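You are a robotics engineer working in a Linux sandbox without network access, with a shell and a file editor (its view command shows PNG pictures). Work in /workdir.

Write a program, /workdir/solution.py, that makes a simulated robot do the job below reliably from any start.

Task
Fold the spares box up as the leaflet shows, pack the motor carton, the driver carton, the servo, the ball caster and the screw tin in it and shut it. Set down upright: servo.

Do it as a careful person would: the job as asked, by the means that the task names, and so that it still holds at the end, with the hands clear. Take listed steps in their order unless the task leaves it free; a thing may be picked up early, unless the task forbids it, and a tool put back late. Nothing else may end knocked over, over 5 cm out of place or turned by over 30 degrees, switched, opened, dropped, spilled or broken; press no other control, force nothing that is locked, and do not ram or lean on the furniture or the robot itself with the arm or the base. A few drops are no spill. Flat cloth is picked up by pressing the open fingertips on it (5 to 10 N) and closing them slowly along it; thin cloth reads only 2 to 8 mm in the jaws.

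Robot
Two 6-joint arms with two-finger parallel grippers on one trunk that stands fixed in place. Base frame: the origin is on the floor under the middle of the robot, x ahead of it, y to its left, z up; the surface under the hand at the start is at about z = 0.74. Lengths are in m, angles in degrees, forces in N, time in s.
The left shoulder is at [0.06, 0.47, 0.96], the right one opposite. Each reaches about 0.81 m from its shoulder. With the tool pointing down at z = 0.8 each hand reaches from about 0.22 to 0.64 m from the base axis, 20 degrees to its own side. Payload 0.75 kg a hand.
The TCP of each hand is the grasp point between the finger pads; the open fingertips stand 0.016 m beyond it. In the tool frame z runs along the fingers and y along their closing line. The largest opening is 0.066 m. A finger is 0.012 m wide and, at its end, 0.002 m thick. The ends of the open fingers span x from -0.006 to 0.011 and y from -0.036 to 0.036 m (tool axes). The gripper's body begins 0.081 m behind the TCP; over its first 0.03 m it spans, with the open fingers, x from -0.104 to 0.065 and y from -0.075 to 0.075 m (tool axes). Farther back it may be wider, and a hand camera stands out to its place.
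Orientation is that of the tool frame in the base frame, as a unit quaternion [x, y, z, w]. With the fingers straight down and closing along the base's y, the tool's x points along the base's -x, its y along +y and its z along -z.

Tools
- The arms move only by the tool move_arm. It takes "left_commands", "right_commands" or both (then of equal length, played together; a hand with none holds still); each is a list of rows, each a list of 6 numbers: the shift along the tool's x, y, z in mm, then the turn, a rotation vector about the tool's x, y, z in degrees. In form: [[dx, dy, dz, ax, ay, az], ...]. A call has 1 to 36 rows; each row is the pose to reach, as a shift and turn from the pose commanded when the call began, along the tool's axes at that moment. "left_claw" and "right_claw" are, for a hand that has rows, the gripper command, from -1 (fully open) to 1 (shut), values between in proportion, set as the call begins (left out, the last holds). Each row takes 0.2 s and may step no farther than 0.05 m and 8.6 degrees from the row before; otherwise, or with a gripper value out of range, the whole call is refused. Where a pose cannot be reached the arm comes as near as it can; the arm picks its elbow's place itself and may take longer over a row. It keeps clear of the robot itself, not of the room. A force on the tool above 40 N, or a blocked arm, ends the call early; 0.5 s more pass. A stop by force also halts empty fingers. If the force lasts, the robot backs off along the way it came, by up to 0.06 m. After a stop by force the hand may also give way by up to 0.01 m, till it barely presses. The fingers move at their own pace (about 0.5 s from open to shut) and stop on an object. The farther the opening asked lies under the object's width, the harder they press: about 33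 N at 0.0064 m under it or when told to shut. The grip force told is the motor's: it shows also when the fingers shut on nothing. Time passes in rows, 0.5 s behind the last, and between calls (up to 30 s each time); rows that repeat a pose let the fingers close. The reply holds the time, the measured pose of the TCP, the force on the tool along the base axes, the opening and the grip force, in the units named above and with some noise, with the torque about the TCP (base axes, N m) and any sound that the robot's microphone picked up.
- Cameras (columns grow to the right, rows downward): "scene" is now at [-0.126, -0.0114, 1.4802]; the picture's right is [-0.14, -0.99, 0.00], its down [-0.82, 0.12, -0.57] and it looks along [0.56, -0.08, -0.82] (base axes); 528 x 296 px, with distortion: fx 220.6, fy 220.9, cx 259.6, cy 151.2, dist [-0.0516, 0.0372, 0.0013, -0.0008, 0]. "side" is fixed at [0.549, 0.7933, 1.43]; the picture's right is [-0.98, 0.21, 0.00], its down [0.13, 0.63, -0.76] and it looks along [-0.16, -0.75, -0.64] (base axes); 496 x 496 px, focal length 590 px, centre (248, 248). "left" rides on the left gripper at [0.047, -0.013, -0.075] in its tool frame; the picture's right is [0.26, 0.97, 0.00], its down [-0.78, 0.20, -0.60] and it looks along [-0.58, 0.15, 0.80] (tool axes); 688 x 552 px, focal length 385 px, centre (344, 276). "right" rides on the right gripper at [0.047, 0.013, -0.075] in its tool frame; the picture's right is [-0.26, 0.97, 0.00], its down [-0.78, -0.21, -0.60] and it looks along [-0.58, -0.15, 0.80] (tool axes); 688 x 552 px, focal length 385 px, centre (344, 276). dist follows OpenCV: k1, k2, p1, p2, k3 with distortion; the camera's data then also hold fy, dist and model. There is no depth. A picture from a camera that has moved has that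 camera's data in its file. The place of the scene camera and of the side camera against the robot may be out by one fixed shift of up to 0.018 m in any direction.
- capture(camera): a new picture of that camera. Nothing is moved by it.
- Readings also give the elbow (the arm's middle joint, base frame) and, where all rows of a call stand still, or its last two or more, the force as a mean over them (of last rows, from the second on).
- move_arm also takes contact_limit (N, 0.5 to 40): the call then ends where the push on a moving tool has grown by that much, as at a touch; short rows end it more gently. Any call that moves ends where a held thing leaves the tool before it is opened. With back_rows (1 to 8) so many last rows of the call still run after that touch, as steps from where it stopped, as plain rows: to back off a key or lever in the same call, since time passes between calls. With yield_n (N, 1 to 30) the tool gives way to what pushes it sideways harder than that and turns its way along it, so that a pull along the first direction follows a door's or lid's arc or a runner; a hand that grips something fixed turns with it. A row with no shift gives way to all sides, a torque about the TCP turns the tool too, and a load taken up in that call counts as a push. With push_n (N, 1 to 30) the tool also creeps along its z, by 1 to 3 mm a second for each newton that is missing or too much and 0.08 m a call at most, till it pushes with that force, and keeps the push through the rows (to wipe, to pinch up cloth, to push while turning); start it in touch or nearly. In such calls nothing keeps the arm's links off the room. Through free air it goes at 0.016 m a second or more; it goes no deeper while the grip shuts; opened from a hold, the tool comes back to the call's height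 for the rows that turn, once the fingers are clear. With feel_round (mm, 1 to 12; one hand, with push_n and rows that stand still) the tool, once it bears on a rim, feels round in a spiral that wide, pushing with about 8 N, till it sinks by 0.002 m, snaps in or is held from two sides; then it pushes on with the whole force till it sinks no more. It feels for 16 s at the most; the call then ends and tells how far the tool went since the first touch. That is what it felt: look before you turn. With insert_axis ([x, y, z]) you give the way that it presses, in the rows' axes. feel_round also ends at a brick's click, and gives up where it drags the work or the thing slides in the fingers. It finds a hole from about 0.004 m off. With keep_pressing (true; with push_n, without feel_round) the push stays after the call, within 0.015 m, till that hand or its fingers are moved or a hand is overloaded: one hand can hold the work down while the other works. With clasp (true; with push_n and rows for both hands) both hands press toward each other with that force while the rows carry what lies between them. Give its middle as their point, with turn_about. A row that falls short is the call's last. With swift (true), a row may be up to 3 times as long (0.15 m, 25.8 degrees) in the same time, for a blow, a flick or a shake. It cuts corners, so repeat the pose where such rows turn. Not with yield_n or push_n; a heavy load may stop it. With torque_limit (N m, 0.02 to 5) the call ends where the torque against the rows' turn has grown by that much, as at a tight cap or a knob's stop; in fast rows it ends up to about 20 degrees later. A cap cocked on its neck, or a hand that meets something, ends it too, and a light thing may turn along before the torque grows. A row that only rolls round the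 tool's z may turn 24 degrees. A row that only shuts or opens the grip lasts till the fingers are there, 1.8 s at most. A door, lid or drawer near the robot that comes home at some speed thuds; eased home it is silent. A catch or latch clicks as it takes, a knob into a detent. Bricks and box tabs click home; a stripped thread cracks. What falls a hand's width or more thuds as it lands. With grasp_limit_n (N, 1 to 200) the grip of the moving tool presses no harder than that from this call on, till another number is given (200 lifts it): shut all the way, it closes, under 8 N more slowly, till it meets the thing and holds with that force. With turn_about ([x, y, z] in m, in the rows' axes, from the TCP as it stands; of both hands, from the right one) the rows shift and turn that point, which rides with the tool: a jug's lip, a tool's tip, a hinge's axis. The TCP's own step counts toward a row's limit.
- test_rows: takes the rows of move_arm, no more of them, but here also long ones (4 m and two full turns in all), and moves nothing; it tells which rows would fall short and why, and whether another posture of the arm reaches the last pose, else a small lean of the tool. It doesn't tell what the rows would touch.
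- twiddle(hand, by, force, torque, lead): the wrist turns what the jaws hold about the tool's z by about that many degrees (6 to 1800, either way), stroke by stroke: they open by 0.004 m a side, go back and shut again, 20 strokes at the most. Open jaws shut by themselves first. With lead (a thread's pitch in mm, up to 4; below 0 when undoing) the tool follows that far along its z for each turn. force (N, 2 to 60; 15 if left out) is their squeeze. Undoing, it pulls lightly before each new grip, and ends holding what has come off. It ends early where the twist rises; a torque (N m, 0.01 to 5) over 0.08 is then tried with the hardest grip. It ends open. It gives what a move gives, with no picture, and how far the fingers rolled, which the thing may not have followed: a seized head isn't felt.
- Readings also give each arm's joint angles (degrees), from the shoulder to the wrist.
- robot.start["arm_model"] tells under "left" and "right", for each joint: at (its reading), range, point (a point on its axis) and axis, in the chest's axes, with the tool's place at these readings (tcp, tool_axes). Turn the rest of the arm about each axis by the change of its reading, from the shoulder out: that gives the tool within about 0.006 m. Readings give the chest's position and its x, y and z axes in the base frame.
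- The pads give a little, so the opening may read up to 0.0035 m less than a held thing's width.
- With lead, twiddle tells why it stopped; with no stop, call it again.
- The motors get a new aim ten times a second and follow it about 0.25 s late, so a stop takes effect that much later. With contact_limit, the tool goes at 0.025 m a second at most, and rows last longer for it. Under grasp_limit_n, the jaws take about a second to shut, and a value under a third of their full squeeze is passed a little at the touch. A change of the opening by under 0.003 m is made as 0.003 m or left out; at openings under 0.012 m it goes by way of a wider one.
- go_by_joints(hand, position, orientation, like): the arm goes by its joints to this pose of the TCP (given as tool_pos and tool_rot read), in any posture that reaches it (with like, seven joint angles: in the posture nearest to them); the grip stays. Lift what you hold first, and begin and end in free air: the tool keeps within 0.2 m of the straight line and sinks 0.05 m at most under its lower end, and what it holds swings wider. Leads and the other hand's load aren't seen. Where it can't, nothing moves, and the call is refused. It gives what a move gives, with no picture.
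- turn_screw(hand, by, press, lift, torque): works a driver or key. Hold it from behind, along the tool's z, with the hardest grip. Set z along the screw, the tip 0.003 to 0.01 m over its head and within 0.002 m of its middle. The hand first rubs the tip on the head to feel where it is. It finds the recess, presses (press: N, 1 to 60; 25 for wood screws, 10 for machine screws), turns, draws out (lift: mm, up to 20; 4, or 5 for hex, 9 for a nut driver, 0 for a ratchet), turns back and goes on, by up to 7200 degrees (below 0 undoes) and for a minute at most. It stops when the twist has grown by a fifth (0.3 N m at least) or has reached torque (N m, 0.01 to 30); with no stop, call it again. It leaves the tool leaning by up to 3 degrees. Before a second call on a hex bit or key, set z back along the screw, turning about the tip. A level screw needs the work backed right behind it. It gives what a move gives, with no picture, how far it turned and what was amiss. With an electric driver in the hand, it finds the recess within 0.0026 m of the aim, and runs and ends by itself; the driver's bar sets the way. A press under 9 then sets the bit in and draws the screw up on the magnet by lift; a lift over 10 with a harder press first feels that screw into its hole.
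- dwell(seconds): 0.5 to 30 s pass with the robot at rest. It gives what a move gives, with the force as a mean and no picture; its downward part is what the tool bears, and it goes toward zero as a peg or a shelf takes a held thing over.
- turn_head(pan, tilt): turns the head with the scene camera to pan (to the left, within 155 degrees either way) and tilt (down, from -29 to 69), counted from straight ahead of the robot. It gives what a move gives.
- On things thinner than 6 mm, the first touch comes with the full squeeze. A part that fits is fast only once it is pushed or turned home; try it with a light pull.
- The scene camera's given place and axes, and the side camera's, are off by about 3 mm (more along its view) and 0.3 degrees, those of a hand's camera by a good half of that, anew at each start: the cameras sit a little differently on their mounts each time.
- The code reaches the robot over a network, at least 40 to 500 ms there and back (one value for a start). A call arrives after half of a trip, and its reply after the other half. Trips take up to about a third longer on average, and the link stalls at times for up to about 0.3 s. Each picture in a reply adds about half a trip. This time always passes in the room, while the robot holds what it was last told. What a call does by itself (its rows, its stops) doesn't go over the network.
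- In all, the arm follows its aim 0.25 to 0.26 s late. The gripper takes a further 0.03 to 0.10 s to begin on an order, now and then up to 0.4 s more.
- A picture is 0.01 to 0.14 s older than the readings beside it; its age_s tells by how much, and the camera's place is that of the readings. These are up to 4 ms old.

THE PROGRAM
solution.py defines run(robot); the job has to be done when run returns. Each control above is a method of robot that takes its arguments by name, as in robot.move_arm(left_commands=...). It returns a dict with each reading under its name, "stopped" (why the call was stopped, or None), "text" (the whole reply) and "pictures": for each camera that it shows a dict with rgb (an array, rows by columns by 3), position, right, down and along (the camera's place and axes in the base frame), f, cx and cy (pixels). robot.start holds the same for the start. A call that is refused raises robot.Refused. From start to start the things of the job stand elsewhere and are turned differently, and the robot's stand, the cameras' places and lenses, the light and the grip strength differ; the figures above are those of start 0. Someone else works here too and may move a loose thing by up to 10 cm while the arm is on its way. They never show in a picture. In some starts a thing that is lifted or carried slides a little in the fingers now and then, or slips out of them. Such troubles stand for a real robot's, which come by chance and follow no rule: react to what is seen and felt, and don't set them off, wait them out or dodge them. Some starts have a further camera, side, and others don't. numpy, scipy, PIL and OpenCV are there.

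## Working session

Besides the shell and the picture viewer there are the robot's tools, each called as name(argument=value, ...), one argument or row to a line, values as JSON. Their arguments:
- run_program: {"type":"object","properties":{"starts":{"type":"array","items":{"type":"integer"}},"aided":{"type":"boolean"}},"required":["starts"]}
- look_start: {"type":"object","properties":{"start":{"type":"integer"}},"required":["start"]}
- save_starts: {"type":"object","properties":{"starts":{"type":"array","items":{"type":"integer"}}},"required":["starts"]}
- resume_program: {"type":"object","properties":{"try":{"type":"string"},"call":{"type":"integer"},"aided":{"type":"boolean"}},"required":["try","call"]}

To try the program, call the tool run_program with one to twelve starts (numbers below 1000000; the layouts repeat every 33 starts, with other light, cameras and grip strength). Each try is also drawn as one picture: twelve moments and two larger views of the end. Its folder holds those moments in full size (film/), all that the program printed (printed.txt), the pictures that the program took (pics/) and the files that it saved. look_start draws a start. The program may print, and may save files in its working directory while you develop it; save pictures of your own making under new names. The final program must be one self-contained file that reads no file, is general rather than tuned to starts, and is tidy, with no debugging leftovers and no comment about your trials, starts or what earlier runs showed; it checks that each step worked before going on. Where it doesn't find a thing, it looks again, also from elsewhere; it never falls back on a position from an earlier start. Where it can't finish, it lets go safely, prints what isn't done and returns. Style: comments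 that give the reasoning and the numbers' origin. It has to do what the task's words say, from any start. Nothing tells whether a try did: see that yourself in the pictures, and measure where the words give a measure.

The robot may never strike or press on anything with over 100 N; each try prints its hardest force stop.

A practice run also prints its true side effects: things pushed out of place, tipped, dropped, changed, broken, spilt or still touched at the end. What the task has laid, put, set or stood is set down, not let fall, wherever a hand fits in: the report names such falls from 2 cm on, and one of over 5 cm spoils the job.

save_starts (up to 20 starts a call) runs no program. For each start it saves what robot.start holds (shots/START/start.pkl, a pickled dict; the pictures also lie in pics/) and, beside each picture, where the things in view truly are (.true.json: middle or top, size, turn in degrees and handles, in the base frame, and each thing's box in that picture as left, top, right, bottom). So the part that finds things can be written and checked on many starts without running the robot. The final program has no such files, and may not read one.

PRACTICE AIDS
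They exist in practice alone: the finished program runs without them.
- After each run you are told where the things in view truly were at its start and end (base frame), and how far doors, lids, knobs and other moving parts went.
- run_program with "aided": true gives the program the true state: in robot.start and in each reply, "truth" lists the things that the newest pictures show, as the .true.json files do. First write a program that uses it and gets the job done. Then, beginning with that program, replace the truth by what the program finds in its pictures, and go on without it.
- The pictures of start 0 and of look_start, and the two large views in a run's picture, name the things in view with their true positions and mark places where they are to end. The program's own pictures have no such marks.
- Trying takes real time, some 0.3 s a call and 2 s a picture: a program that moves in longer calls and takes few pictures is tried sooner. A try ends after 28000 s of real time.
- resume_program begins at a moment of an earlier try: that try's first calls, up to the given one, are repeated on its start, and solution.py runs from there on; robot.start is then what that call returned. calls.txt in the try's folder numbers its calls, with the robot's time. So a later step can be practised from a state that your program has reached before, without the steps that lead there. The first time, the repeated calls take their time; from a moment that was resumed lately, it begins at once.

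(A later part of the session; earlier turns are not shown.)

View /workdir/pics/t.png

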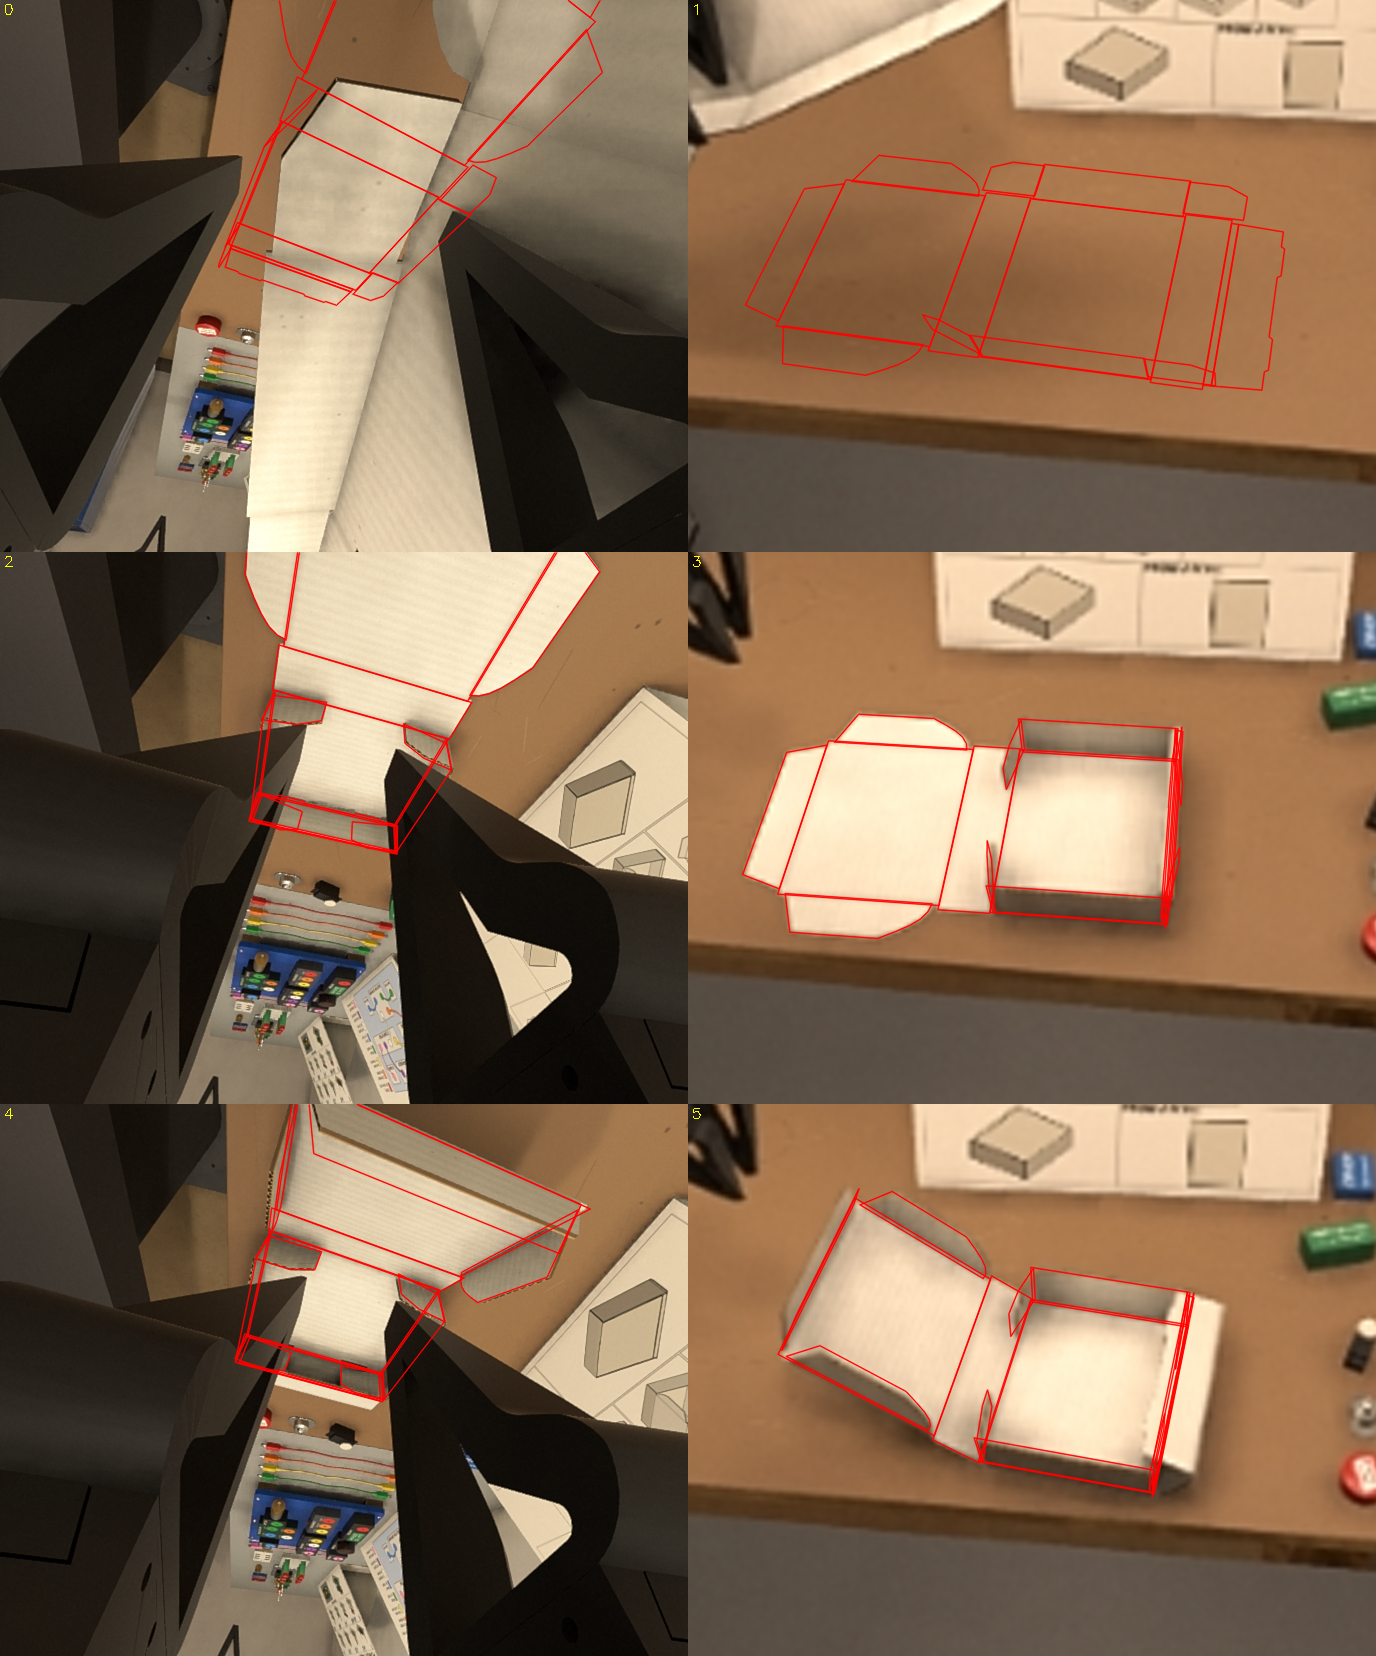

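```bash
cd /workdir && ls && wc -l src/*.py v/*.py && cat src/a_head.py src/b_arm.py
```

```text
pics
runs
shots
solution.py
src
start0
v
    84 src/a_head.py
   300 src/b_arm.py
    55 src/c_box.py
   200 src/d_see.py
   299 src/e_watch.py
   359 src/f_fold.py
   115 src/h_job.py
    19 v/avg.py
    22 v/cal.py
    20 v/cal2.py
    44 v/cal3.py
    14 v/cal4.py
    34 v/cal5.py
    16 v/cal6.py
    50 v/chk.py
    18 v/col.py
    15 v/crop.py
     4 v/dev.py
    52 v/dry.py
    80 v/exp.py
    19 v/fing.py
    74 v/flat.py
    15 v/g.py
    28 v/kin.py
    21 v/lay.py
    15 v/m.py
    11 v/show_avg.py
    14 v/stiff.py
    17 v/t_cal.py
    15 v/t_cal2.py
    23 v/t_cal3.py
    59 v/t_design.py
    18 v/t_dry.py
    25 v/t_edge.py
    13 v/t_find.py
    11 v/t_ground.py
    13 v/t_hand.py
    12 v/t_items0.py
    10 v/t_items1.py
    25 v/t_look.py
    15 v/t_mount.py
    16 v/t_views.py
    70 v/x2.py
    78 v/x3.py
  2417 total
from itertools import product

import numpy as np
import cv2
from scipy.optimize import least_squares
from scipy.spatial.transform import Rotation as Rot

HANDS = ("left", "right")
TABLE = 0.74            # height of the table top, as the task gives it
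UP = np.array([0.0, 0.0, 1.0])
DEG = np.pi / 180


class GiveUp(Exception):
    """A step could not be done, even after trying again."""


class Upset(Exception):
    """Something unexpected has happened: let go, look again and start the step anew."""


# ---------------------------------------------------------------- geometry

def unit(v):
    v = np.asarray(v, float)
    return v / np.linalg.norm(v, axis=-1, keepdims=True)


def turn(axis, angle):
    """Rotation matrix about a unit axis (Rodrigues), angle in radians."""
    x, y, z = axis
    k = np.array([[0, -z, y], [z, 0, -x], [-y, x, 0]])
    return np.eye(3) + np.sin(angle) * k + (1 - np.cos(angle)) * (k @ k)


def rotvec(R):
    return cv2.Rodrigues(np.ascontiguousarray(R[:3, :3]))[0][:, 0]


def pose(R=None, p=(0, 0, 0)):
    T = np.eye(4)
    if R is not None:
        T[:3, :3] = R
    T[:3, 3] = p
    return T


def twist(x):
    """Pose from a shift and a rotation vector."""
    return pose(cv2.Rodrigues(np.array(x[3:6], float))[0], x[:3])


def inv(T):
    R = T[:3, :3].T
    return pose(R, -R @ T[:3, 3])


def apply(T, P):
    return np.asarray(P, float) @ T[:3, :3].T + T[:3, 3]


def shifted(T, d):
    return pose(T[:3, :3], T[:3, 3] + d)


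def blend(A, B, s):
    R = A[:3, :3] @ cv2.Rodrigues(s * rotvec(A[:3, :3].T @ B[:3, :3]))[0]
    return pose(R, (1 - s) * A[:3, 3] + s * B[:3, 3])


def apart(A, B):
    """Distance and angle between two poses."""
    return np.linalg.norm(A[:3, 3] - B[:3, 3]), np.linalg.norm(rotvec(A[:3, :3].T @ B[:3, :3]))


def wrap(a):
    return (a + np.pi) % (2 * np.pi) - np.pi


def tool_axes(along, closing):
    """Tool orientation: fingers along `along`, closing line nearest to `closing`."""
    z = unit(along)
    y = unit(closing - z * np.dot(closing, z))
    return np.stack([np.cross(y, z), y, z], 1)


# ---------------------------------------------------------------- the arms

JOINTS = [0, 1, 3, 4, 5, 6]     # the third joint of the readings is a dummy
TIP = np.array([0.005, 0.0, 0.016])    # end of the shut fingers in the tool frame
OPEN = 0.066
WRIST = 0.2             # from the TCP back to where the three wrist axes meet


class Arm:
    """Kinematics of one arm, the errors of its readings and the friction of its joints."""

    # Spread of the error terms before anything is seen: joint zeros (6), shift (3) and
    # tilt (2) of the base, sag of shoulder and elbow per N m (2), scale of the waist (1),
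    # and the seat of the hand camera (6). They follow the task's "millimetres and degrees".
    SPREAD = np.r_[np.array([1.2, 1.5, 1.5, 3, 3, 3]) * DEG, [0.004] * 3, [0.5 * DEG] * 2,
                   [0.06 * DEG] * 2, 0.006, [0.0016] * 3, [0.2 * DEG] * 3]

    STIFF = np.array([120.0, 265, 227, 25, 60, 20])     # N m per radian of each joint

    def __init__(self, start, hand):
        self.hand = hand
        self.side = 1 if hand == "left" else -1
        model, chest = start["arm_model"][hand], np.array(start["chest position"])
        self.q0 = np.radians(model["at"])[JOINTS]
        self.points = np.array(model["point"])[JOINTS] + chest
        self.axes = unit(np.array(model["axis"])[JOINTS])
        self.limits = np.radians(model["range"])[JOINTS]
        self.home = pose(Rot.from_matrix(np.array(model["tool_axes"]).T).as_matrix(),
                         model["tcp"] + chest)
        self.shoulder = self.points[1]
        self.mount = pose(Rot.from_euler("ZXZ", [-90 - 14.83 * self.side, 36.65, 180],
                                         degrees=True).as_matrix(),
                          (0.0474, -0.0126 * self.side, -0.0753))
        self.errors = np.zeros(len(self.SPREAD))
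        self.q = self.q0.copy()
        self.command = self.home.copy()     # pose that the motors were last told
        self.goal = None                    # true pose last aimed at
        self.width = start[hand + "_width"]
        self.force = np.zeros(3)
        # Command less reading while a joint turns up or down; refined from every free move.
        self.lag_up = np.radians([0.18, -0.1, 0.12, 0.25, 0.3, 0.15])
        self.lag_down = np.radians([-0.22, -2.3, -0.8, -0.25, -0.4, -0.25])

    def chain(self, q):
        """Nominal tool pose, and each joint's point and axis."""
        R, t = np.eye(3), np.zeros(3)
        points, axes = np.empty((6, 3)), np.empty((6, 3))
        for j in range(6):
            p = self.points[j]
            points[j], axes[j] = R @ p + t, R @ self.axes[j]
            r = turn(self.axes[j], q[j] - self.q0[j])
            t = t + R @ (p - r @ p)
            R = R @ r
        return pose(R, t) @ self.home, points, axes

    def weight(self, q):
        """Rough torque of the arm's own weight on shoulder and elbow (N m)."""
        _, points, _ = self.chain(q)
        radial = unit(points[4] - points[1] - UP * (points[4] - points[1])[2])
        r = (points - points[1]) @ radial
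        elbow = 9.81 * (0.7 * (r[3] - r[2]) + 0.75 * (r[5] - r[2]))
        return np.array([elbow + 9.81 * 1.9 * r[2], elbow])

    def actual(self, q, errors=None):
        """True tool pose at the joint readings q."""
        e = self.errors if errors is None else errors
        bent = q + e[:6]
        bent[0] += e[13] * (q[0] - 0.9)
        bent[1:3] += e[11:13] * (self.weight(q) - (7.0, 3.0))
        base = twist(np.r_[0, 0, 0, e[9:11], 0])
        base[:3, 3] = e[6:9] + self.shoulder - base[:3, :3] @ self.shoulder
        return base @ self.chain(bent)[0]

    def camera(self, q, errors=None):
        e = self.errors if errors is None else errors
        return self.actual(q, e) @ self.mount @ twist(e[14:20])

    def nominal_joints(self, T, q, rounds=40):
        """Damped Newton steps to the joints at which the nominal tool is at T."""
        q = q.copy()
        for _ in range(rounds):
            C, points, axes = self.chain(q)
            miss = np.r_[T[:3, 3] - C[:3, 3], 0.2 * rotvec(T[:3, :3] @ C[:3, :3].T)]
            if miss @ miss < 1e-9:
                break
            J = np.vstack([np.cross(axes, C[:3, 3] - points).T, 0.2 * axes.T])
            step = np.linalg.solve(J.T @ J + 2e-5 * np.eye(6), J.T @ miss)
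            q = np.clip(q + step * min(1, 0.4 / max(abs(step).max(), 1e-9)), *self.limits.T)
        return q, np.linalg.norm(miss)

    def posture(self, T):
        """Joints for T with the elbow up and the wrist bent down, in closed form."""
        centre = T[:3, 3] - WRIST * T[:3, 2]
        q = np.r_[self.q0[0], 0.3, 1.1, 0, 0, 0]
        for _ in range(12):
            _, points, axes = self.chain(q)
            J = np.cross(axes[:3], points[4] - points[:3]).T
            step = np.linalg.solve(J.T @ J + 1e-4 * np.eye(3), J.T @ (centre - points[4]))
            q[:3] = np.clip(q[:3] + np.clip(step, -0.5, 0.5), *self.limits[:3].T)
        C, _, axes = self.chain(q)
        F = np.stack([axes[3], axes[4], np.cross(axes[3], axes[4])], 1)
        q[3:] = Rot.from_matrix(F.T @ T[:3, :3] @ C[:3, :3].T @ F).as_euler("XYX")
        q[5] *= np.sign(axes[3] @ axes[5])
        return np.clip(q, *self.limits.T)

    def solve(self, T, q=None):
        """Joint readings at which the tool truly is at T, and the miss left over."""
        q = self.q if q is None else q
        for _ in range(6):
            aim = T @ inv(self.actual(q)) @ self.chain(q)[0]
            last, (q, miss) = q, self.nominal_joints(aim, q)
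            if abs(q - last).max() < 0.004:
                break
        return q, miss

    def read(self, reply):
        """The pose reading is finer than the joint readings, so it is used to refine them."""
        h = self.hand
        T = pose(Rot.from_quat(reply[h + "_tool_rot"]).as_matrix(), reply[h + "_tool_pos"])
        q = np.radians(reply[h + "_joint angles"])[JOINTS]
        C, points, axes = self.chain(q)
        w = np.array([1 / 1e-4] * 3 + [1 / 1e-3] * 3)
        J = np.vstack([np.cross(axes, C[:3, 3] - points).T, axes.T]) * w[:, None]
        miss = np.r_[T[:3, 3] - C[:3, 3], rotvec(T[:3, :3] @ C[:3, :3].T)] * w
        self.q = q + np.linalg.solve(J.T @ J + np.eye(6) / 1e-3 ** 2, J.T @ miss)
        self.width = reply[h + "_width"]
        self.force = np.array(reply.get(h + "_mean force", reply[h + "_contact_force"]), float)

    @property
    def now(self):
        return self.actual(self.q)

    def lags(self, q):
        """Lag when turning up and down; the shoulder's grows with the weight on it."""
        scale = np.ones(6)
        scale[1] = 0.45 + 0.55 * self.weight(q)[0] / 7.0
        return self.lag_up * scale, self.lag_down * scale, scale

    def commands(self, poses, hold, relax, push=None, firm=True):
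        """Motor poses that lead the tool through the true poses in spite of friction.

        A joint starts to turn only when its command leads it by the lag, so the lag is
        added in the direction in which each joint has to go. With `relax` the command
        then returns to the middle of that band, where the joints do not creep.
        """
        q = at = self.q
        lead = np.zeros(6)
        moved = np.zeros(6)
        out = []
        for T in poses:
            q, miss = self.solve(T, q)
            if miss > 0.004:
                raise GiveUp(f"the {self.hand} arm cannot reach {T[:3, 3].round(3)}")
            step = q - at
            go = abs(step) > 0.04 * DEG
            moved = np.where(go, np.where(np.sign(step) == lead, moved, 0) + abs(step), moved)
            lead = np.where(go, np.sign(step), lead)
            at = np.where(go, q, at)
            up, down, _ = self.lags(q)
            bend = np.zeros(6)
            if push is not None:
                C, points, axes = self.chain(q)
                bend = np.cross(axes, apply(C, TIP) - points) @ push / self.STIFF
                if firm:
                    lead[1] = np.sign(bend[1])
            out.append(self.chain(q + bend + (up + down) / 2 + lead * (up - down) / 2)[0])
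        self.aim = (q, lead, moved)
        out += [out[-1]] * hold
        if relax:
            out.append(self.chain(q + (up + down) / 2)[0])
        return out

    def learn(self):
        """Refine the lags from where a move through free air has ended."""
        q, lead, moved = self.aim
        miss = np.clip((q - self.q) / self.lags(q)[2], -0.6 * DEG, 0.6 * DEG)
        gain = np.where(moved > 1.0 * DEG, 0.25, 0.0)
        self.lag_up += gain * miss * (lead > 0)
        self.lag_down += gain * miss * (lead < 0)
        self.lag_down = np.minimum(self.lag_down, self.lag_up)


def line(A, poses, step, angle=7 * DEG):
    """Poses from A through `poses`, no more than `step` apart."""
    out = []
    for B in poses:
        d, a = apart(A, B)
        n = int(max(d / step, a / angle) - 1e-6) + 1
        out += [blend(A, B, (i + 1) / n) for i in range(n)]
        A = B
    return out


class Body:
    """Moves the two arms in terms of true poses."""

    def __init__(self, robot):
        self.robot = robot
        self.arms = {h: Arm(robot.start, h) for h in HANDS}
        self.take(robot.start)

    def take(self, reply):
        self.reply = reply
        for arm in self.arms.values():
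            arm.read(reply)
        return reply

    def send(self, commands, claws=None, **extra):
        """Play motor poses; the shorter list waits at its end."""
        commands = {h: list(c) for h, c in commands.items()}
        n = max(len(c) for c in commands.values())
        last = {h: self.arms[h].command for h in commands}
        rows = []
        for i in range(n):
            # A row may step 0.05 m and 8.6 degrees; longer steps are split.
            nxt = {h: c[min(i, len(c) - 1)] for h, c in commands.items()}
            gaps = [apart(last[h], nxt[h]) for h in nxt]
            k = int(max(max(d / 0.048, a / (8.3 * DEG)) for d, a in gaps)) + 1
            rows += [{h: blend(last[h], nxt[h], (j + 1) / k) for h in nxt} for j in range(k)]
            last = nxt
        for i in range(0, len(rows), 36):
            part, call = rows[i:i + 36], dict(extra)
            for h in commands:
                origin = inv(self.arms[h].command)
                steps = [origin @ row[h] for row in part]
                call[h + "_commands"] = [np.r_[E[:3, 3] * 1000, rotvec(E) / DEG].tolist() for E in steps]
                self.arms[h].command = part[-1][h]
                if claws and h in claws:
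                    call[h + "_claw"] = float(np.clip(1 - 2 * claws[h] / OPEN, -1, 1))
            if self.take(self.robot.move_arm(**call))["stopped"]:
                return self.stopped(HANDS)
        return True

    def stopped(self, hands):
        for h in hands:
            arm = self.arms[h]
            arm.command, arm.goal = arm.chain(arm.q)[0], arm.now
        return False

    def follow(self, paths, step=0.03, claws=None, hold=1, relax=True, free=False, push={}, onward=False, firm=True, **extra):
        """Lead each hand through its true poses. `free` says that nothing is touched."""
        commands = {}
        for h, poses in paths.items():
            arm = self.arms[h]
            commands[h] = arm.commands(line(arm.goal if onward else arm.now, poses, step), hold, relax and h not in push, push.get(h), firm)
            arm.goal = poses[-1]
        done = self.send(commands, claws, **extra)
        if done and free:
            for h in paths:
                self.arms[h].learn()
        return done

    def press(self, hand, poses, push=(0, 0, 0), most=20, claws=None, **extra):
        """Go from pose to pose against a spring, finding the force it takes from the arm's give."""
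        arm, push = self.arms[hand], np.array(push, float)
        for T in poses:
            if not self.follow({hand: [T]}, step=0.008, onward=True, push={hand: push}, hold=0, claws=claws, firm=False, **extra):
                break
            C, points, axes = arm.chain(arm.q)
            J = np.cross(axes, apply(C, TIP) - points)
            push = push + 0.6 * np.linalg.solve(J.T / arm.STIFF @ J, apply(T, TIP) - apply(arm.now, TIP))
            push *= min(1, most / max(np.linalg.norm(push), 1e-6))
            self.note("  press %s %s" % (push.round(), (1000 * (apply(arm.now, TIP) - apply(T, TIP))).round()), hand)
        return push

    def settle(self, hand, T, within=0.001, tries=3):
        """Repeat the aim until the readings put the fingertips within reach of it."""
        arm = self.arms[hand]
        for _ in range(tries):
            if np.linalg.norm(apply(arm.now, TIP) - apply(T, TIP)) < within:
                return True
            self.follow({hand: [T]})
        return False

    def jump(self, hand, T):
        """Go by the joints through free air; this also fixes what the motors are told."""
        arm = self.arms[hand]
        self.swing(hand, arm.solve(T, arm.posture(T))[0])
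        arm.goal = T

    def swing(self, hand, q, depth=3):
        arm = self.arms[hand]
        up, down, _ = arm.lags(q)
        C = arm.chain(q + (up + down) / 2)[0]
        try:
            self.take(self.robot.go_by_joints(hand=hand, position=C[:3, 3].tolist(),
                                              orientation=Rot.from_matrix(C[:3, :3]).as_quat().tolist(),
                                              like=np.insert(np.degrees(q), 2, 0).tolist()))
        except self.robot.Refused as refusal:
            # A wide swing is refused; its halves stay nearer to their straight lines.
            if not depth:
                raise Upset(f"the {hand} arm finds no way") from refusal
            self.swing(hand, (arm.q + q) / 2, depth - 1)
            return self.swing(hand, q, depth - 1)
        arm.command = C

    def grip(self, hand, width, rows=3, **extra):
        self.send({hand: [self.arms[hand].command] * rows}, {hand: width}, **extra)
```

```bash
cd /workdir && cat src/c_box.py src/d_see.py
```

```text
# ---------------------------------------------------------------- the blank

# Box frame, in mm: origin under the middle of the floor, u across towards the side wall
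# that is far from the robot, v towards the lid, z up. Sizes were measured on the blank.
CARD = 3.0
U, V, Z = np.eye(3)
NEAR, FAR, FRONT, REAR = -1, 1, -1, 1


def mirrored(half):
    return half + [(-u, v) for u, v in reversed(half)]


def blank():
    """Each panel's parent, a point of its crease, its way out from there and its outline."""
    panels = {
        "floor": (None, (0, 0), V, mirrored([(91.5, -76.5), (91.5, 76.5)])),
        "front": ("floor", (0, -76.5), -V, mirrored([(94.3, -121.5), (94.3, -76.5)])),
        "rim": ("front", (0, -121.5), -V, mirrored([(89.9, -128.5), (90, -121.5)])),
        "inner": ("rim", (0, -128.5), -V, mirrored([(33, -171.7), (35, -175), (67, -175), (69, -171.7),
                                                    (87.3, -171.7), (89.9, -128.5)])),
        "back": ("floor", (0, 76.5), V, mirrored([(92.5, 76.5), (92.5, 121.7)])),
        "lid": ("back", (0, 121.7), V, mirrored([(88.2, 121.7), (88.2, 265)])),
        "flap": ("lid", (0, 265), V, mirrored([(82.7, 265), (70.7, 302)])),
    }
    for s in (NEAR, FAR):
        def flip(points):
            return [(s * u, v) for u, v in points[::s]]
        panels["side", s] = ("floor", (91.5 * s, 0), s * U,
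                             flip([(91.5, -74.3), (137.5, -74.3), (137.5, 74.3), (91.5, 74.3)]))
        panels["ear", s, FRONT] = (("side", s), (115 * s, -73.5), -V, flip(
            [(95.7, -132.3), (125.5, -132.3), (136, -112.3), (136, -73.5), (95.7, -73.5)]))
        panels["ear", s, REAR] = (("side", s), (115 * s, 73.5), V, flip(
            [(95.2, 73.5), (135.7, 73.5), (135.7, 106), (125.7, 126.2), (95.2, 126.2)]))
        panels["wing", s] = ("lid", (87 * s, 200), s * U, flip(
            [(87, 128), (95, 129.8), (103, 135), (110, 143), (117, 154), (124.7, 167.5),
             (124.7, 243.8), (87, 258.5)]))
    return panels


PANELS = blank()
CREASES = list(PANELS)[1:]


def fold(angles):
    """Where each panel of the flat blank goes (4 x 4, mm) at these crease angles (degrees)."""
    frames = {"floor": np.eye(4)}
    for name in CREASES:
        parent, point, out, _ = PANELS[name]
        R = turn(np.cross(out, Z), angles.get(name, 0) * DEG)
        p = np.r_[point, CARD / 2]
        frames[name] = frames[parent] @ pose(R, p - R @ p)
    return frames


# ---------------------------------------------------------------- seeing the card

class View:
    """One picture and the true pose of its camera. Colours are in units of the table's."""

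    def __init__(self, picture, camera, spread=(0.001, 0.15 * DEG)):
        self.camera = camera
        self.spread = np.repeat(spread, 3)      # how far that pose may be out
        self.focal = np.array([picture["f"], picture.get("fy", picture["f"])])
        self.centre = np.array([picture["cx"], picture["cy"]]) - 0.5
        self.dist = picture.get("dist", [0] * 5)
        rgb = cv2.GaussianBlur(picture["rgb"].astype(np.float32), (0, 0), 0.7) + 5
        # Whatever the light, log(red / blue) is 0.45 to 0.75 on the table and 0.45 less on card.
        tint = np.log(rgb[..., 0] / rgb[..., 2])
        wood = (abs(tint - 0.6) < 0.25) & (rgb[..., 1] > 55)
        self.rgb = rgb / (np.median(rgb[wood], 0) if wood.any() else np.float32([125, 95, 70]))
        self.shape = tint.shape

    def project(self, P, camera=None):
        Q = apply(inv(self.camera if camera is None else camera), P)
        x, y = np.moveaxis(np.clip(Q[..., :2] / np.maximum(Q[..., 2:], 0.01), -8, 8), -1, 0)
        k1, k2, p1, p2, k3 = self.dist
        r = np.minimum(x * x + y * y, 2.5)      # the polynomial only holds inside the picture
        g = 1 + r * (k1 + r * (k2 + r * k3))
        return np.stack([x * g + 2 * p1 * x * y + p2 * (r + 2 * x * x),
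                         y * g + 2 * p2 * x * y + p1 * (r + 2 * y * y)], -1) * self.focal + self.centre

    def colours(self, pixels):
        """Colours at these pixels; black outside the picture."""
        return cv2.remap(self.rgb, pixels.astype(np.float32), None, cv2.INTER_LINEAR,
                         borderValue=(0.01,) * 3)

    def cover(self, polygons, camera=None):
        mask = np.zeros(self.shape, np.uint8)
        for P in polygons:
            cv2.fillPoly(mask, [np.round(self.project(P, camera) * 8).astype(np.int32)], 1, shift=3)
        return mask


def is_wood(c):
    return (abs(np.log(c[..., 2] / c[..., 0])) < 0.17) & (c[..., 1] > 0.4)


def is_card(c):
    return (abs(np.log(c[..., 2] / c[..., 0]) - 0.47) < 0.22) & (c[..., 1] > 0.85)


def faces(box, angles):
    """Both faces of every panel as polygons in the base frame."""
    frames = fold(angles)
    return [apply(box, apply(frames[name], [(u, v, z) for u, v in PANELS[name][3]]) / 1000)
            for name in PANELS for z in (0, CARD)]


def edge_points(step=4):
    """Points along every panel's outline: its panel, place, way along and way out."""
    rows = []
    for k, (_, _, _, outline) in enumerate(PANELS.values()):
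        A = np.array(outline, float)
        B = np.roll(A, -1, 0)
        sense = np.sign(np.sum(A[:, 0] * B[:, 1] - A[:, 1] * B[:, 0]))
        for a, b in zip(A, B):
            length = np.linalg.norm(b - a)
            if length > 6:
                t = (b - a) / length
                rows += [[k, *(a + t * s), 0, *t, 0, sense * t[1], -sense * t[0], 0]
                         for s in np.linspace(2.5, length - 2.5, max(2, int(length / step)))]
    rows = np.array(rows)
    return rows[:, 0].astype(int), rows[:, 1:4], rows[:, 4:7], rows[:, 7:]


EDGES = edge_points()


def placed(box, angles, panel, P):
    """Points of the flat blank (mm), each on the panel of that number, in the base frame."""
    F = np.array(list(fold(angles).values()))[panel]
    return apply(box, (np.einsum("nij,nj->ni", F[:, :3, :3], P) + F[:, :3, 3]) / 1000)


def skyline(view, box, angles):
    """The edge points that stand against the background: panel, point, pixel and normal."""
    panel, P, along, out = EDGES
    low, high, ahead, beyond = (view.project(placed(box, angles, panel, P + d))
                                for d in (0, CARD * Z, along, out))
    t = ahead - low
    normal = t[:, ::-1] * (1, -1) / (np.linalg.norm(t, axis=1, keepdims=True) + 1e-9)
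    normal *= np.sign(np.sum(normal * (beyond - low), 1, keepdims=True))
    # Where the cut edge faces the camera it is half in shade, so its middle is what shows.
    upper = np.sum(normal * (high - low), 1, keepdims=True) > 0
    height = np.where(upper, 0.85, 0.62)
    pixel = low + height * (high - low)
    mask = view.cover(faces(box, angles))
    keep = np.all((pixel > 6) & (pixel < np.array(view.shape[::-1]) - 7), 1)
    for d in (2.5, 5):
        col, row = np.round(np.where(keep[:, None], pixel + d * normal, 0)).astype(int).T
        keep &= mask[row, col] == 0
    return panel[keep], (P + height * CARD * Z)[keep], pixel[keep], normal[keep]


def find_edges(view, pixel, normal, reach):
    """How far along each normal (pixels) card gives way to table; NaN where it does not."""
    s = np.arange(-np.ceil(reach.max()) - 3, np.ceil(reach.max()) + 3.1, 0.5)
    c = view.colours(pixel[:, None] + normal[:, None] * s[:, None])
    # Blue less red is zero on the table, in shadow too, and mixes linearly across an edge.
    pale = c[..., 2] - c[..., 0]
    drop = (pale[:, 4:-8] - pale[:, 8:-4]) * (is_card(c[:, :-12]) & is_wood(c[:, 12:]))
    s = s[6:-6]
    best = np.argmax(drop * (abs(s) <= reach[:, None]) / (1 + (s / reach[:, None]) ** 2), 1)
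    near = np.clip(best[:, None] + np.arange(-3, 4), 0, len(s) - 1)
    rows = np.arange(len(best))[:, None]
    slope = np.maximum(pale[:, 4:-8] - pale[:, 8:-4], 0)[rows, near] ** 2
    offset = np.sum(slope * s[near], 1) / (slope.sum(1) + 1e-9) + 0.23   # the shaded cut eats into the white
    return np.where((drop[rows[:, 0], best] > 0.08) & (abs(s[best]) <= reach), offset, np.nan)


def fit(views, box, angles, spread, loose):
    """Move the box, its `loose` creases and the cameras till the outline lies on the card's edges.

    `spread` (m, radians) and `loose` (degrees for each crease) say how far these may be out.
    Returns the box, the angles, the share of the seen edges that fit, and the covariance.
    """
    names, cameras = list(loose), [v.camera for v in views]
    scale = np.concatenate([[spread[0], spread[0], spread[1]], list(loose.values()),
                            *(v.spread for v in views)])

    def unpack(x):
        y = x * scale
        bent = {**angles, **{n: angles[n] + d for n, d in zip(names, y[3:])}}
        return (box @ twist([y[0], y[1], 0, 0, 0, y[2]]), bent,
                [c @ twist(t) for c, t in zip(cameras, y[3 + len(names):].reshape(-1, 6))])

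    x, n = np.zeros(len(scale)), len(scale)
    for doubt in (2.5, 1.5, 0.9, 0.5, 0.25, 0.12, 0.06, 0.03, 0):
        B, A, C = unpack(x)
        nudged = [unpack(x + 0.01 * e) for e in np.eye(n)]
        rows, misses, widths = [np.zeros((0, n))], [[]], [[]]
        for k, view in enumerate(views):
            view.camera = C[k]
            panel, P, pixel, normal = skyline(view, B, A)
            if len(P):
                J = np.stack([np.sum((view.project(placed(b, a, panel, P), c[k]) - pixel) * normal, 1)
                              for b, a, c in nudged], 1) / 0.01
                reach = np.clip(doubt * np.linalg.norm(J, axis=1), 3, 50)
                miss = find_edges(view, pixel, normal, reach)
                seen = np.isfinite(miss)
                rows.append(J[seen]), misses.append(miss[seen]), widths.append(reach[seen] / 4)
        J, miss, width = np.vstack(rows), np.concatenate(misses), np.concatenate(widths)
        step = np.zeros(n)
        for _ in range(4):
            # Cauchy weights; neighbouring points err alike, so each counts as if 2 pixels sure.
            w = 1 / (1 + ((miss - J @ step) / width) ** 2) / np.maximum(2, width) ** 2
            H = J.T @ (J * w[:, None]) + np.eye(n)
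            step = np.linalg.solve(H, J.T @ (w * miss) - x)
        x += step
    B, A, C = unpack(x)
    for view, camera in zip(views, C):
        view.camera = camera
    return B, A, int(np.sum(abs(miss - J @ step) < 1.2)), np.linalg.inv(H) * np.outer(scale, scale)


CELL = 0.004            # the table as a grid: rows run along x, columns along y
GRID = np.stack(np.meshgrid(np.arange(0.05, 0.85, CELL), np.arange(-0.55, 0.75, CELL), [TABLE],
                            indexing="ij"), -1)[:, :, 0]


def cells(P):
    return (np.asarray(P)[..., 1::-1] - GRID[0, 0, 1::-1]) / CELL


def cast(P, eye):
    """Where the rays from the eye through these points meet the table."""
    return eye + (P - eye) * (eye[2] - TABLE) / np.maximum(eye[2] - P[..., 2:], 0.02)


def grid_cover(polygons):
    mask = np.zeros(GRID.shape[:2], np.uint8)
    for P in polygons:
        cv2.fillPoly(mask, [np.round(cells(P) * 8).astype(np.int32)], 1, shift=3)
    return mask


def search(view, box, angles, reach, turns, brown=1):
    """Slide the box's shape over the table to where it is card within and table round about."""
    c = view.colours(view.project(GRID))
    wood, card = np.float32(is_wood(c)), np.float32(is_card(c) * brown)
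    n, found = int(reach / CELL), []
    wood, card = (np.pad(a, n) for a in (wood, card))
    for a in turns:
        B = box @ pose(turn(UP, a * DEG))
        shape = grid_cover([cast(P, view.camera[:3, 3]) for P in faces(B, angles)])
        ring = cv2.dilate(shape, np.ones((7, 7))) - shape
        band = shape - cv2.erode(shape, np.ones((7, 7)))
        score = (cv2.matchTemplate(wood, np.float32(ring) - shape, cv2.TM_CCORR)
                 + cv2.matchTemplate(card, np.float32(band) - 0.7 * np.float32(ring), cv2.TM_CCORR))
        i, j = np.unravel_index(score.argmax(), score.shape)
        found.append((score.max() / (ring.sum() + band.sum()), shifted(B, np.r_[i - n, j - n, 0] * CELL)))
    return max(found, key=lambda f: f[0])
```

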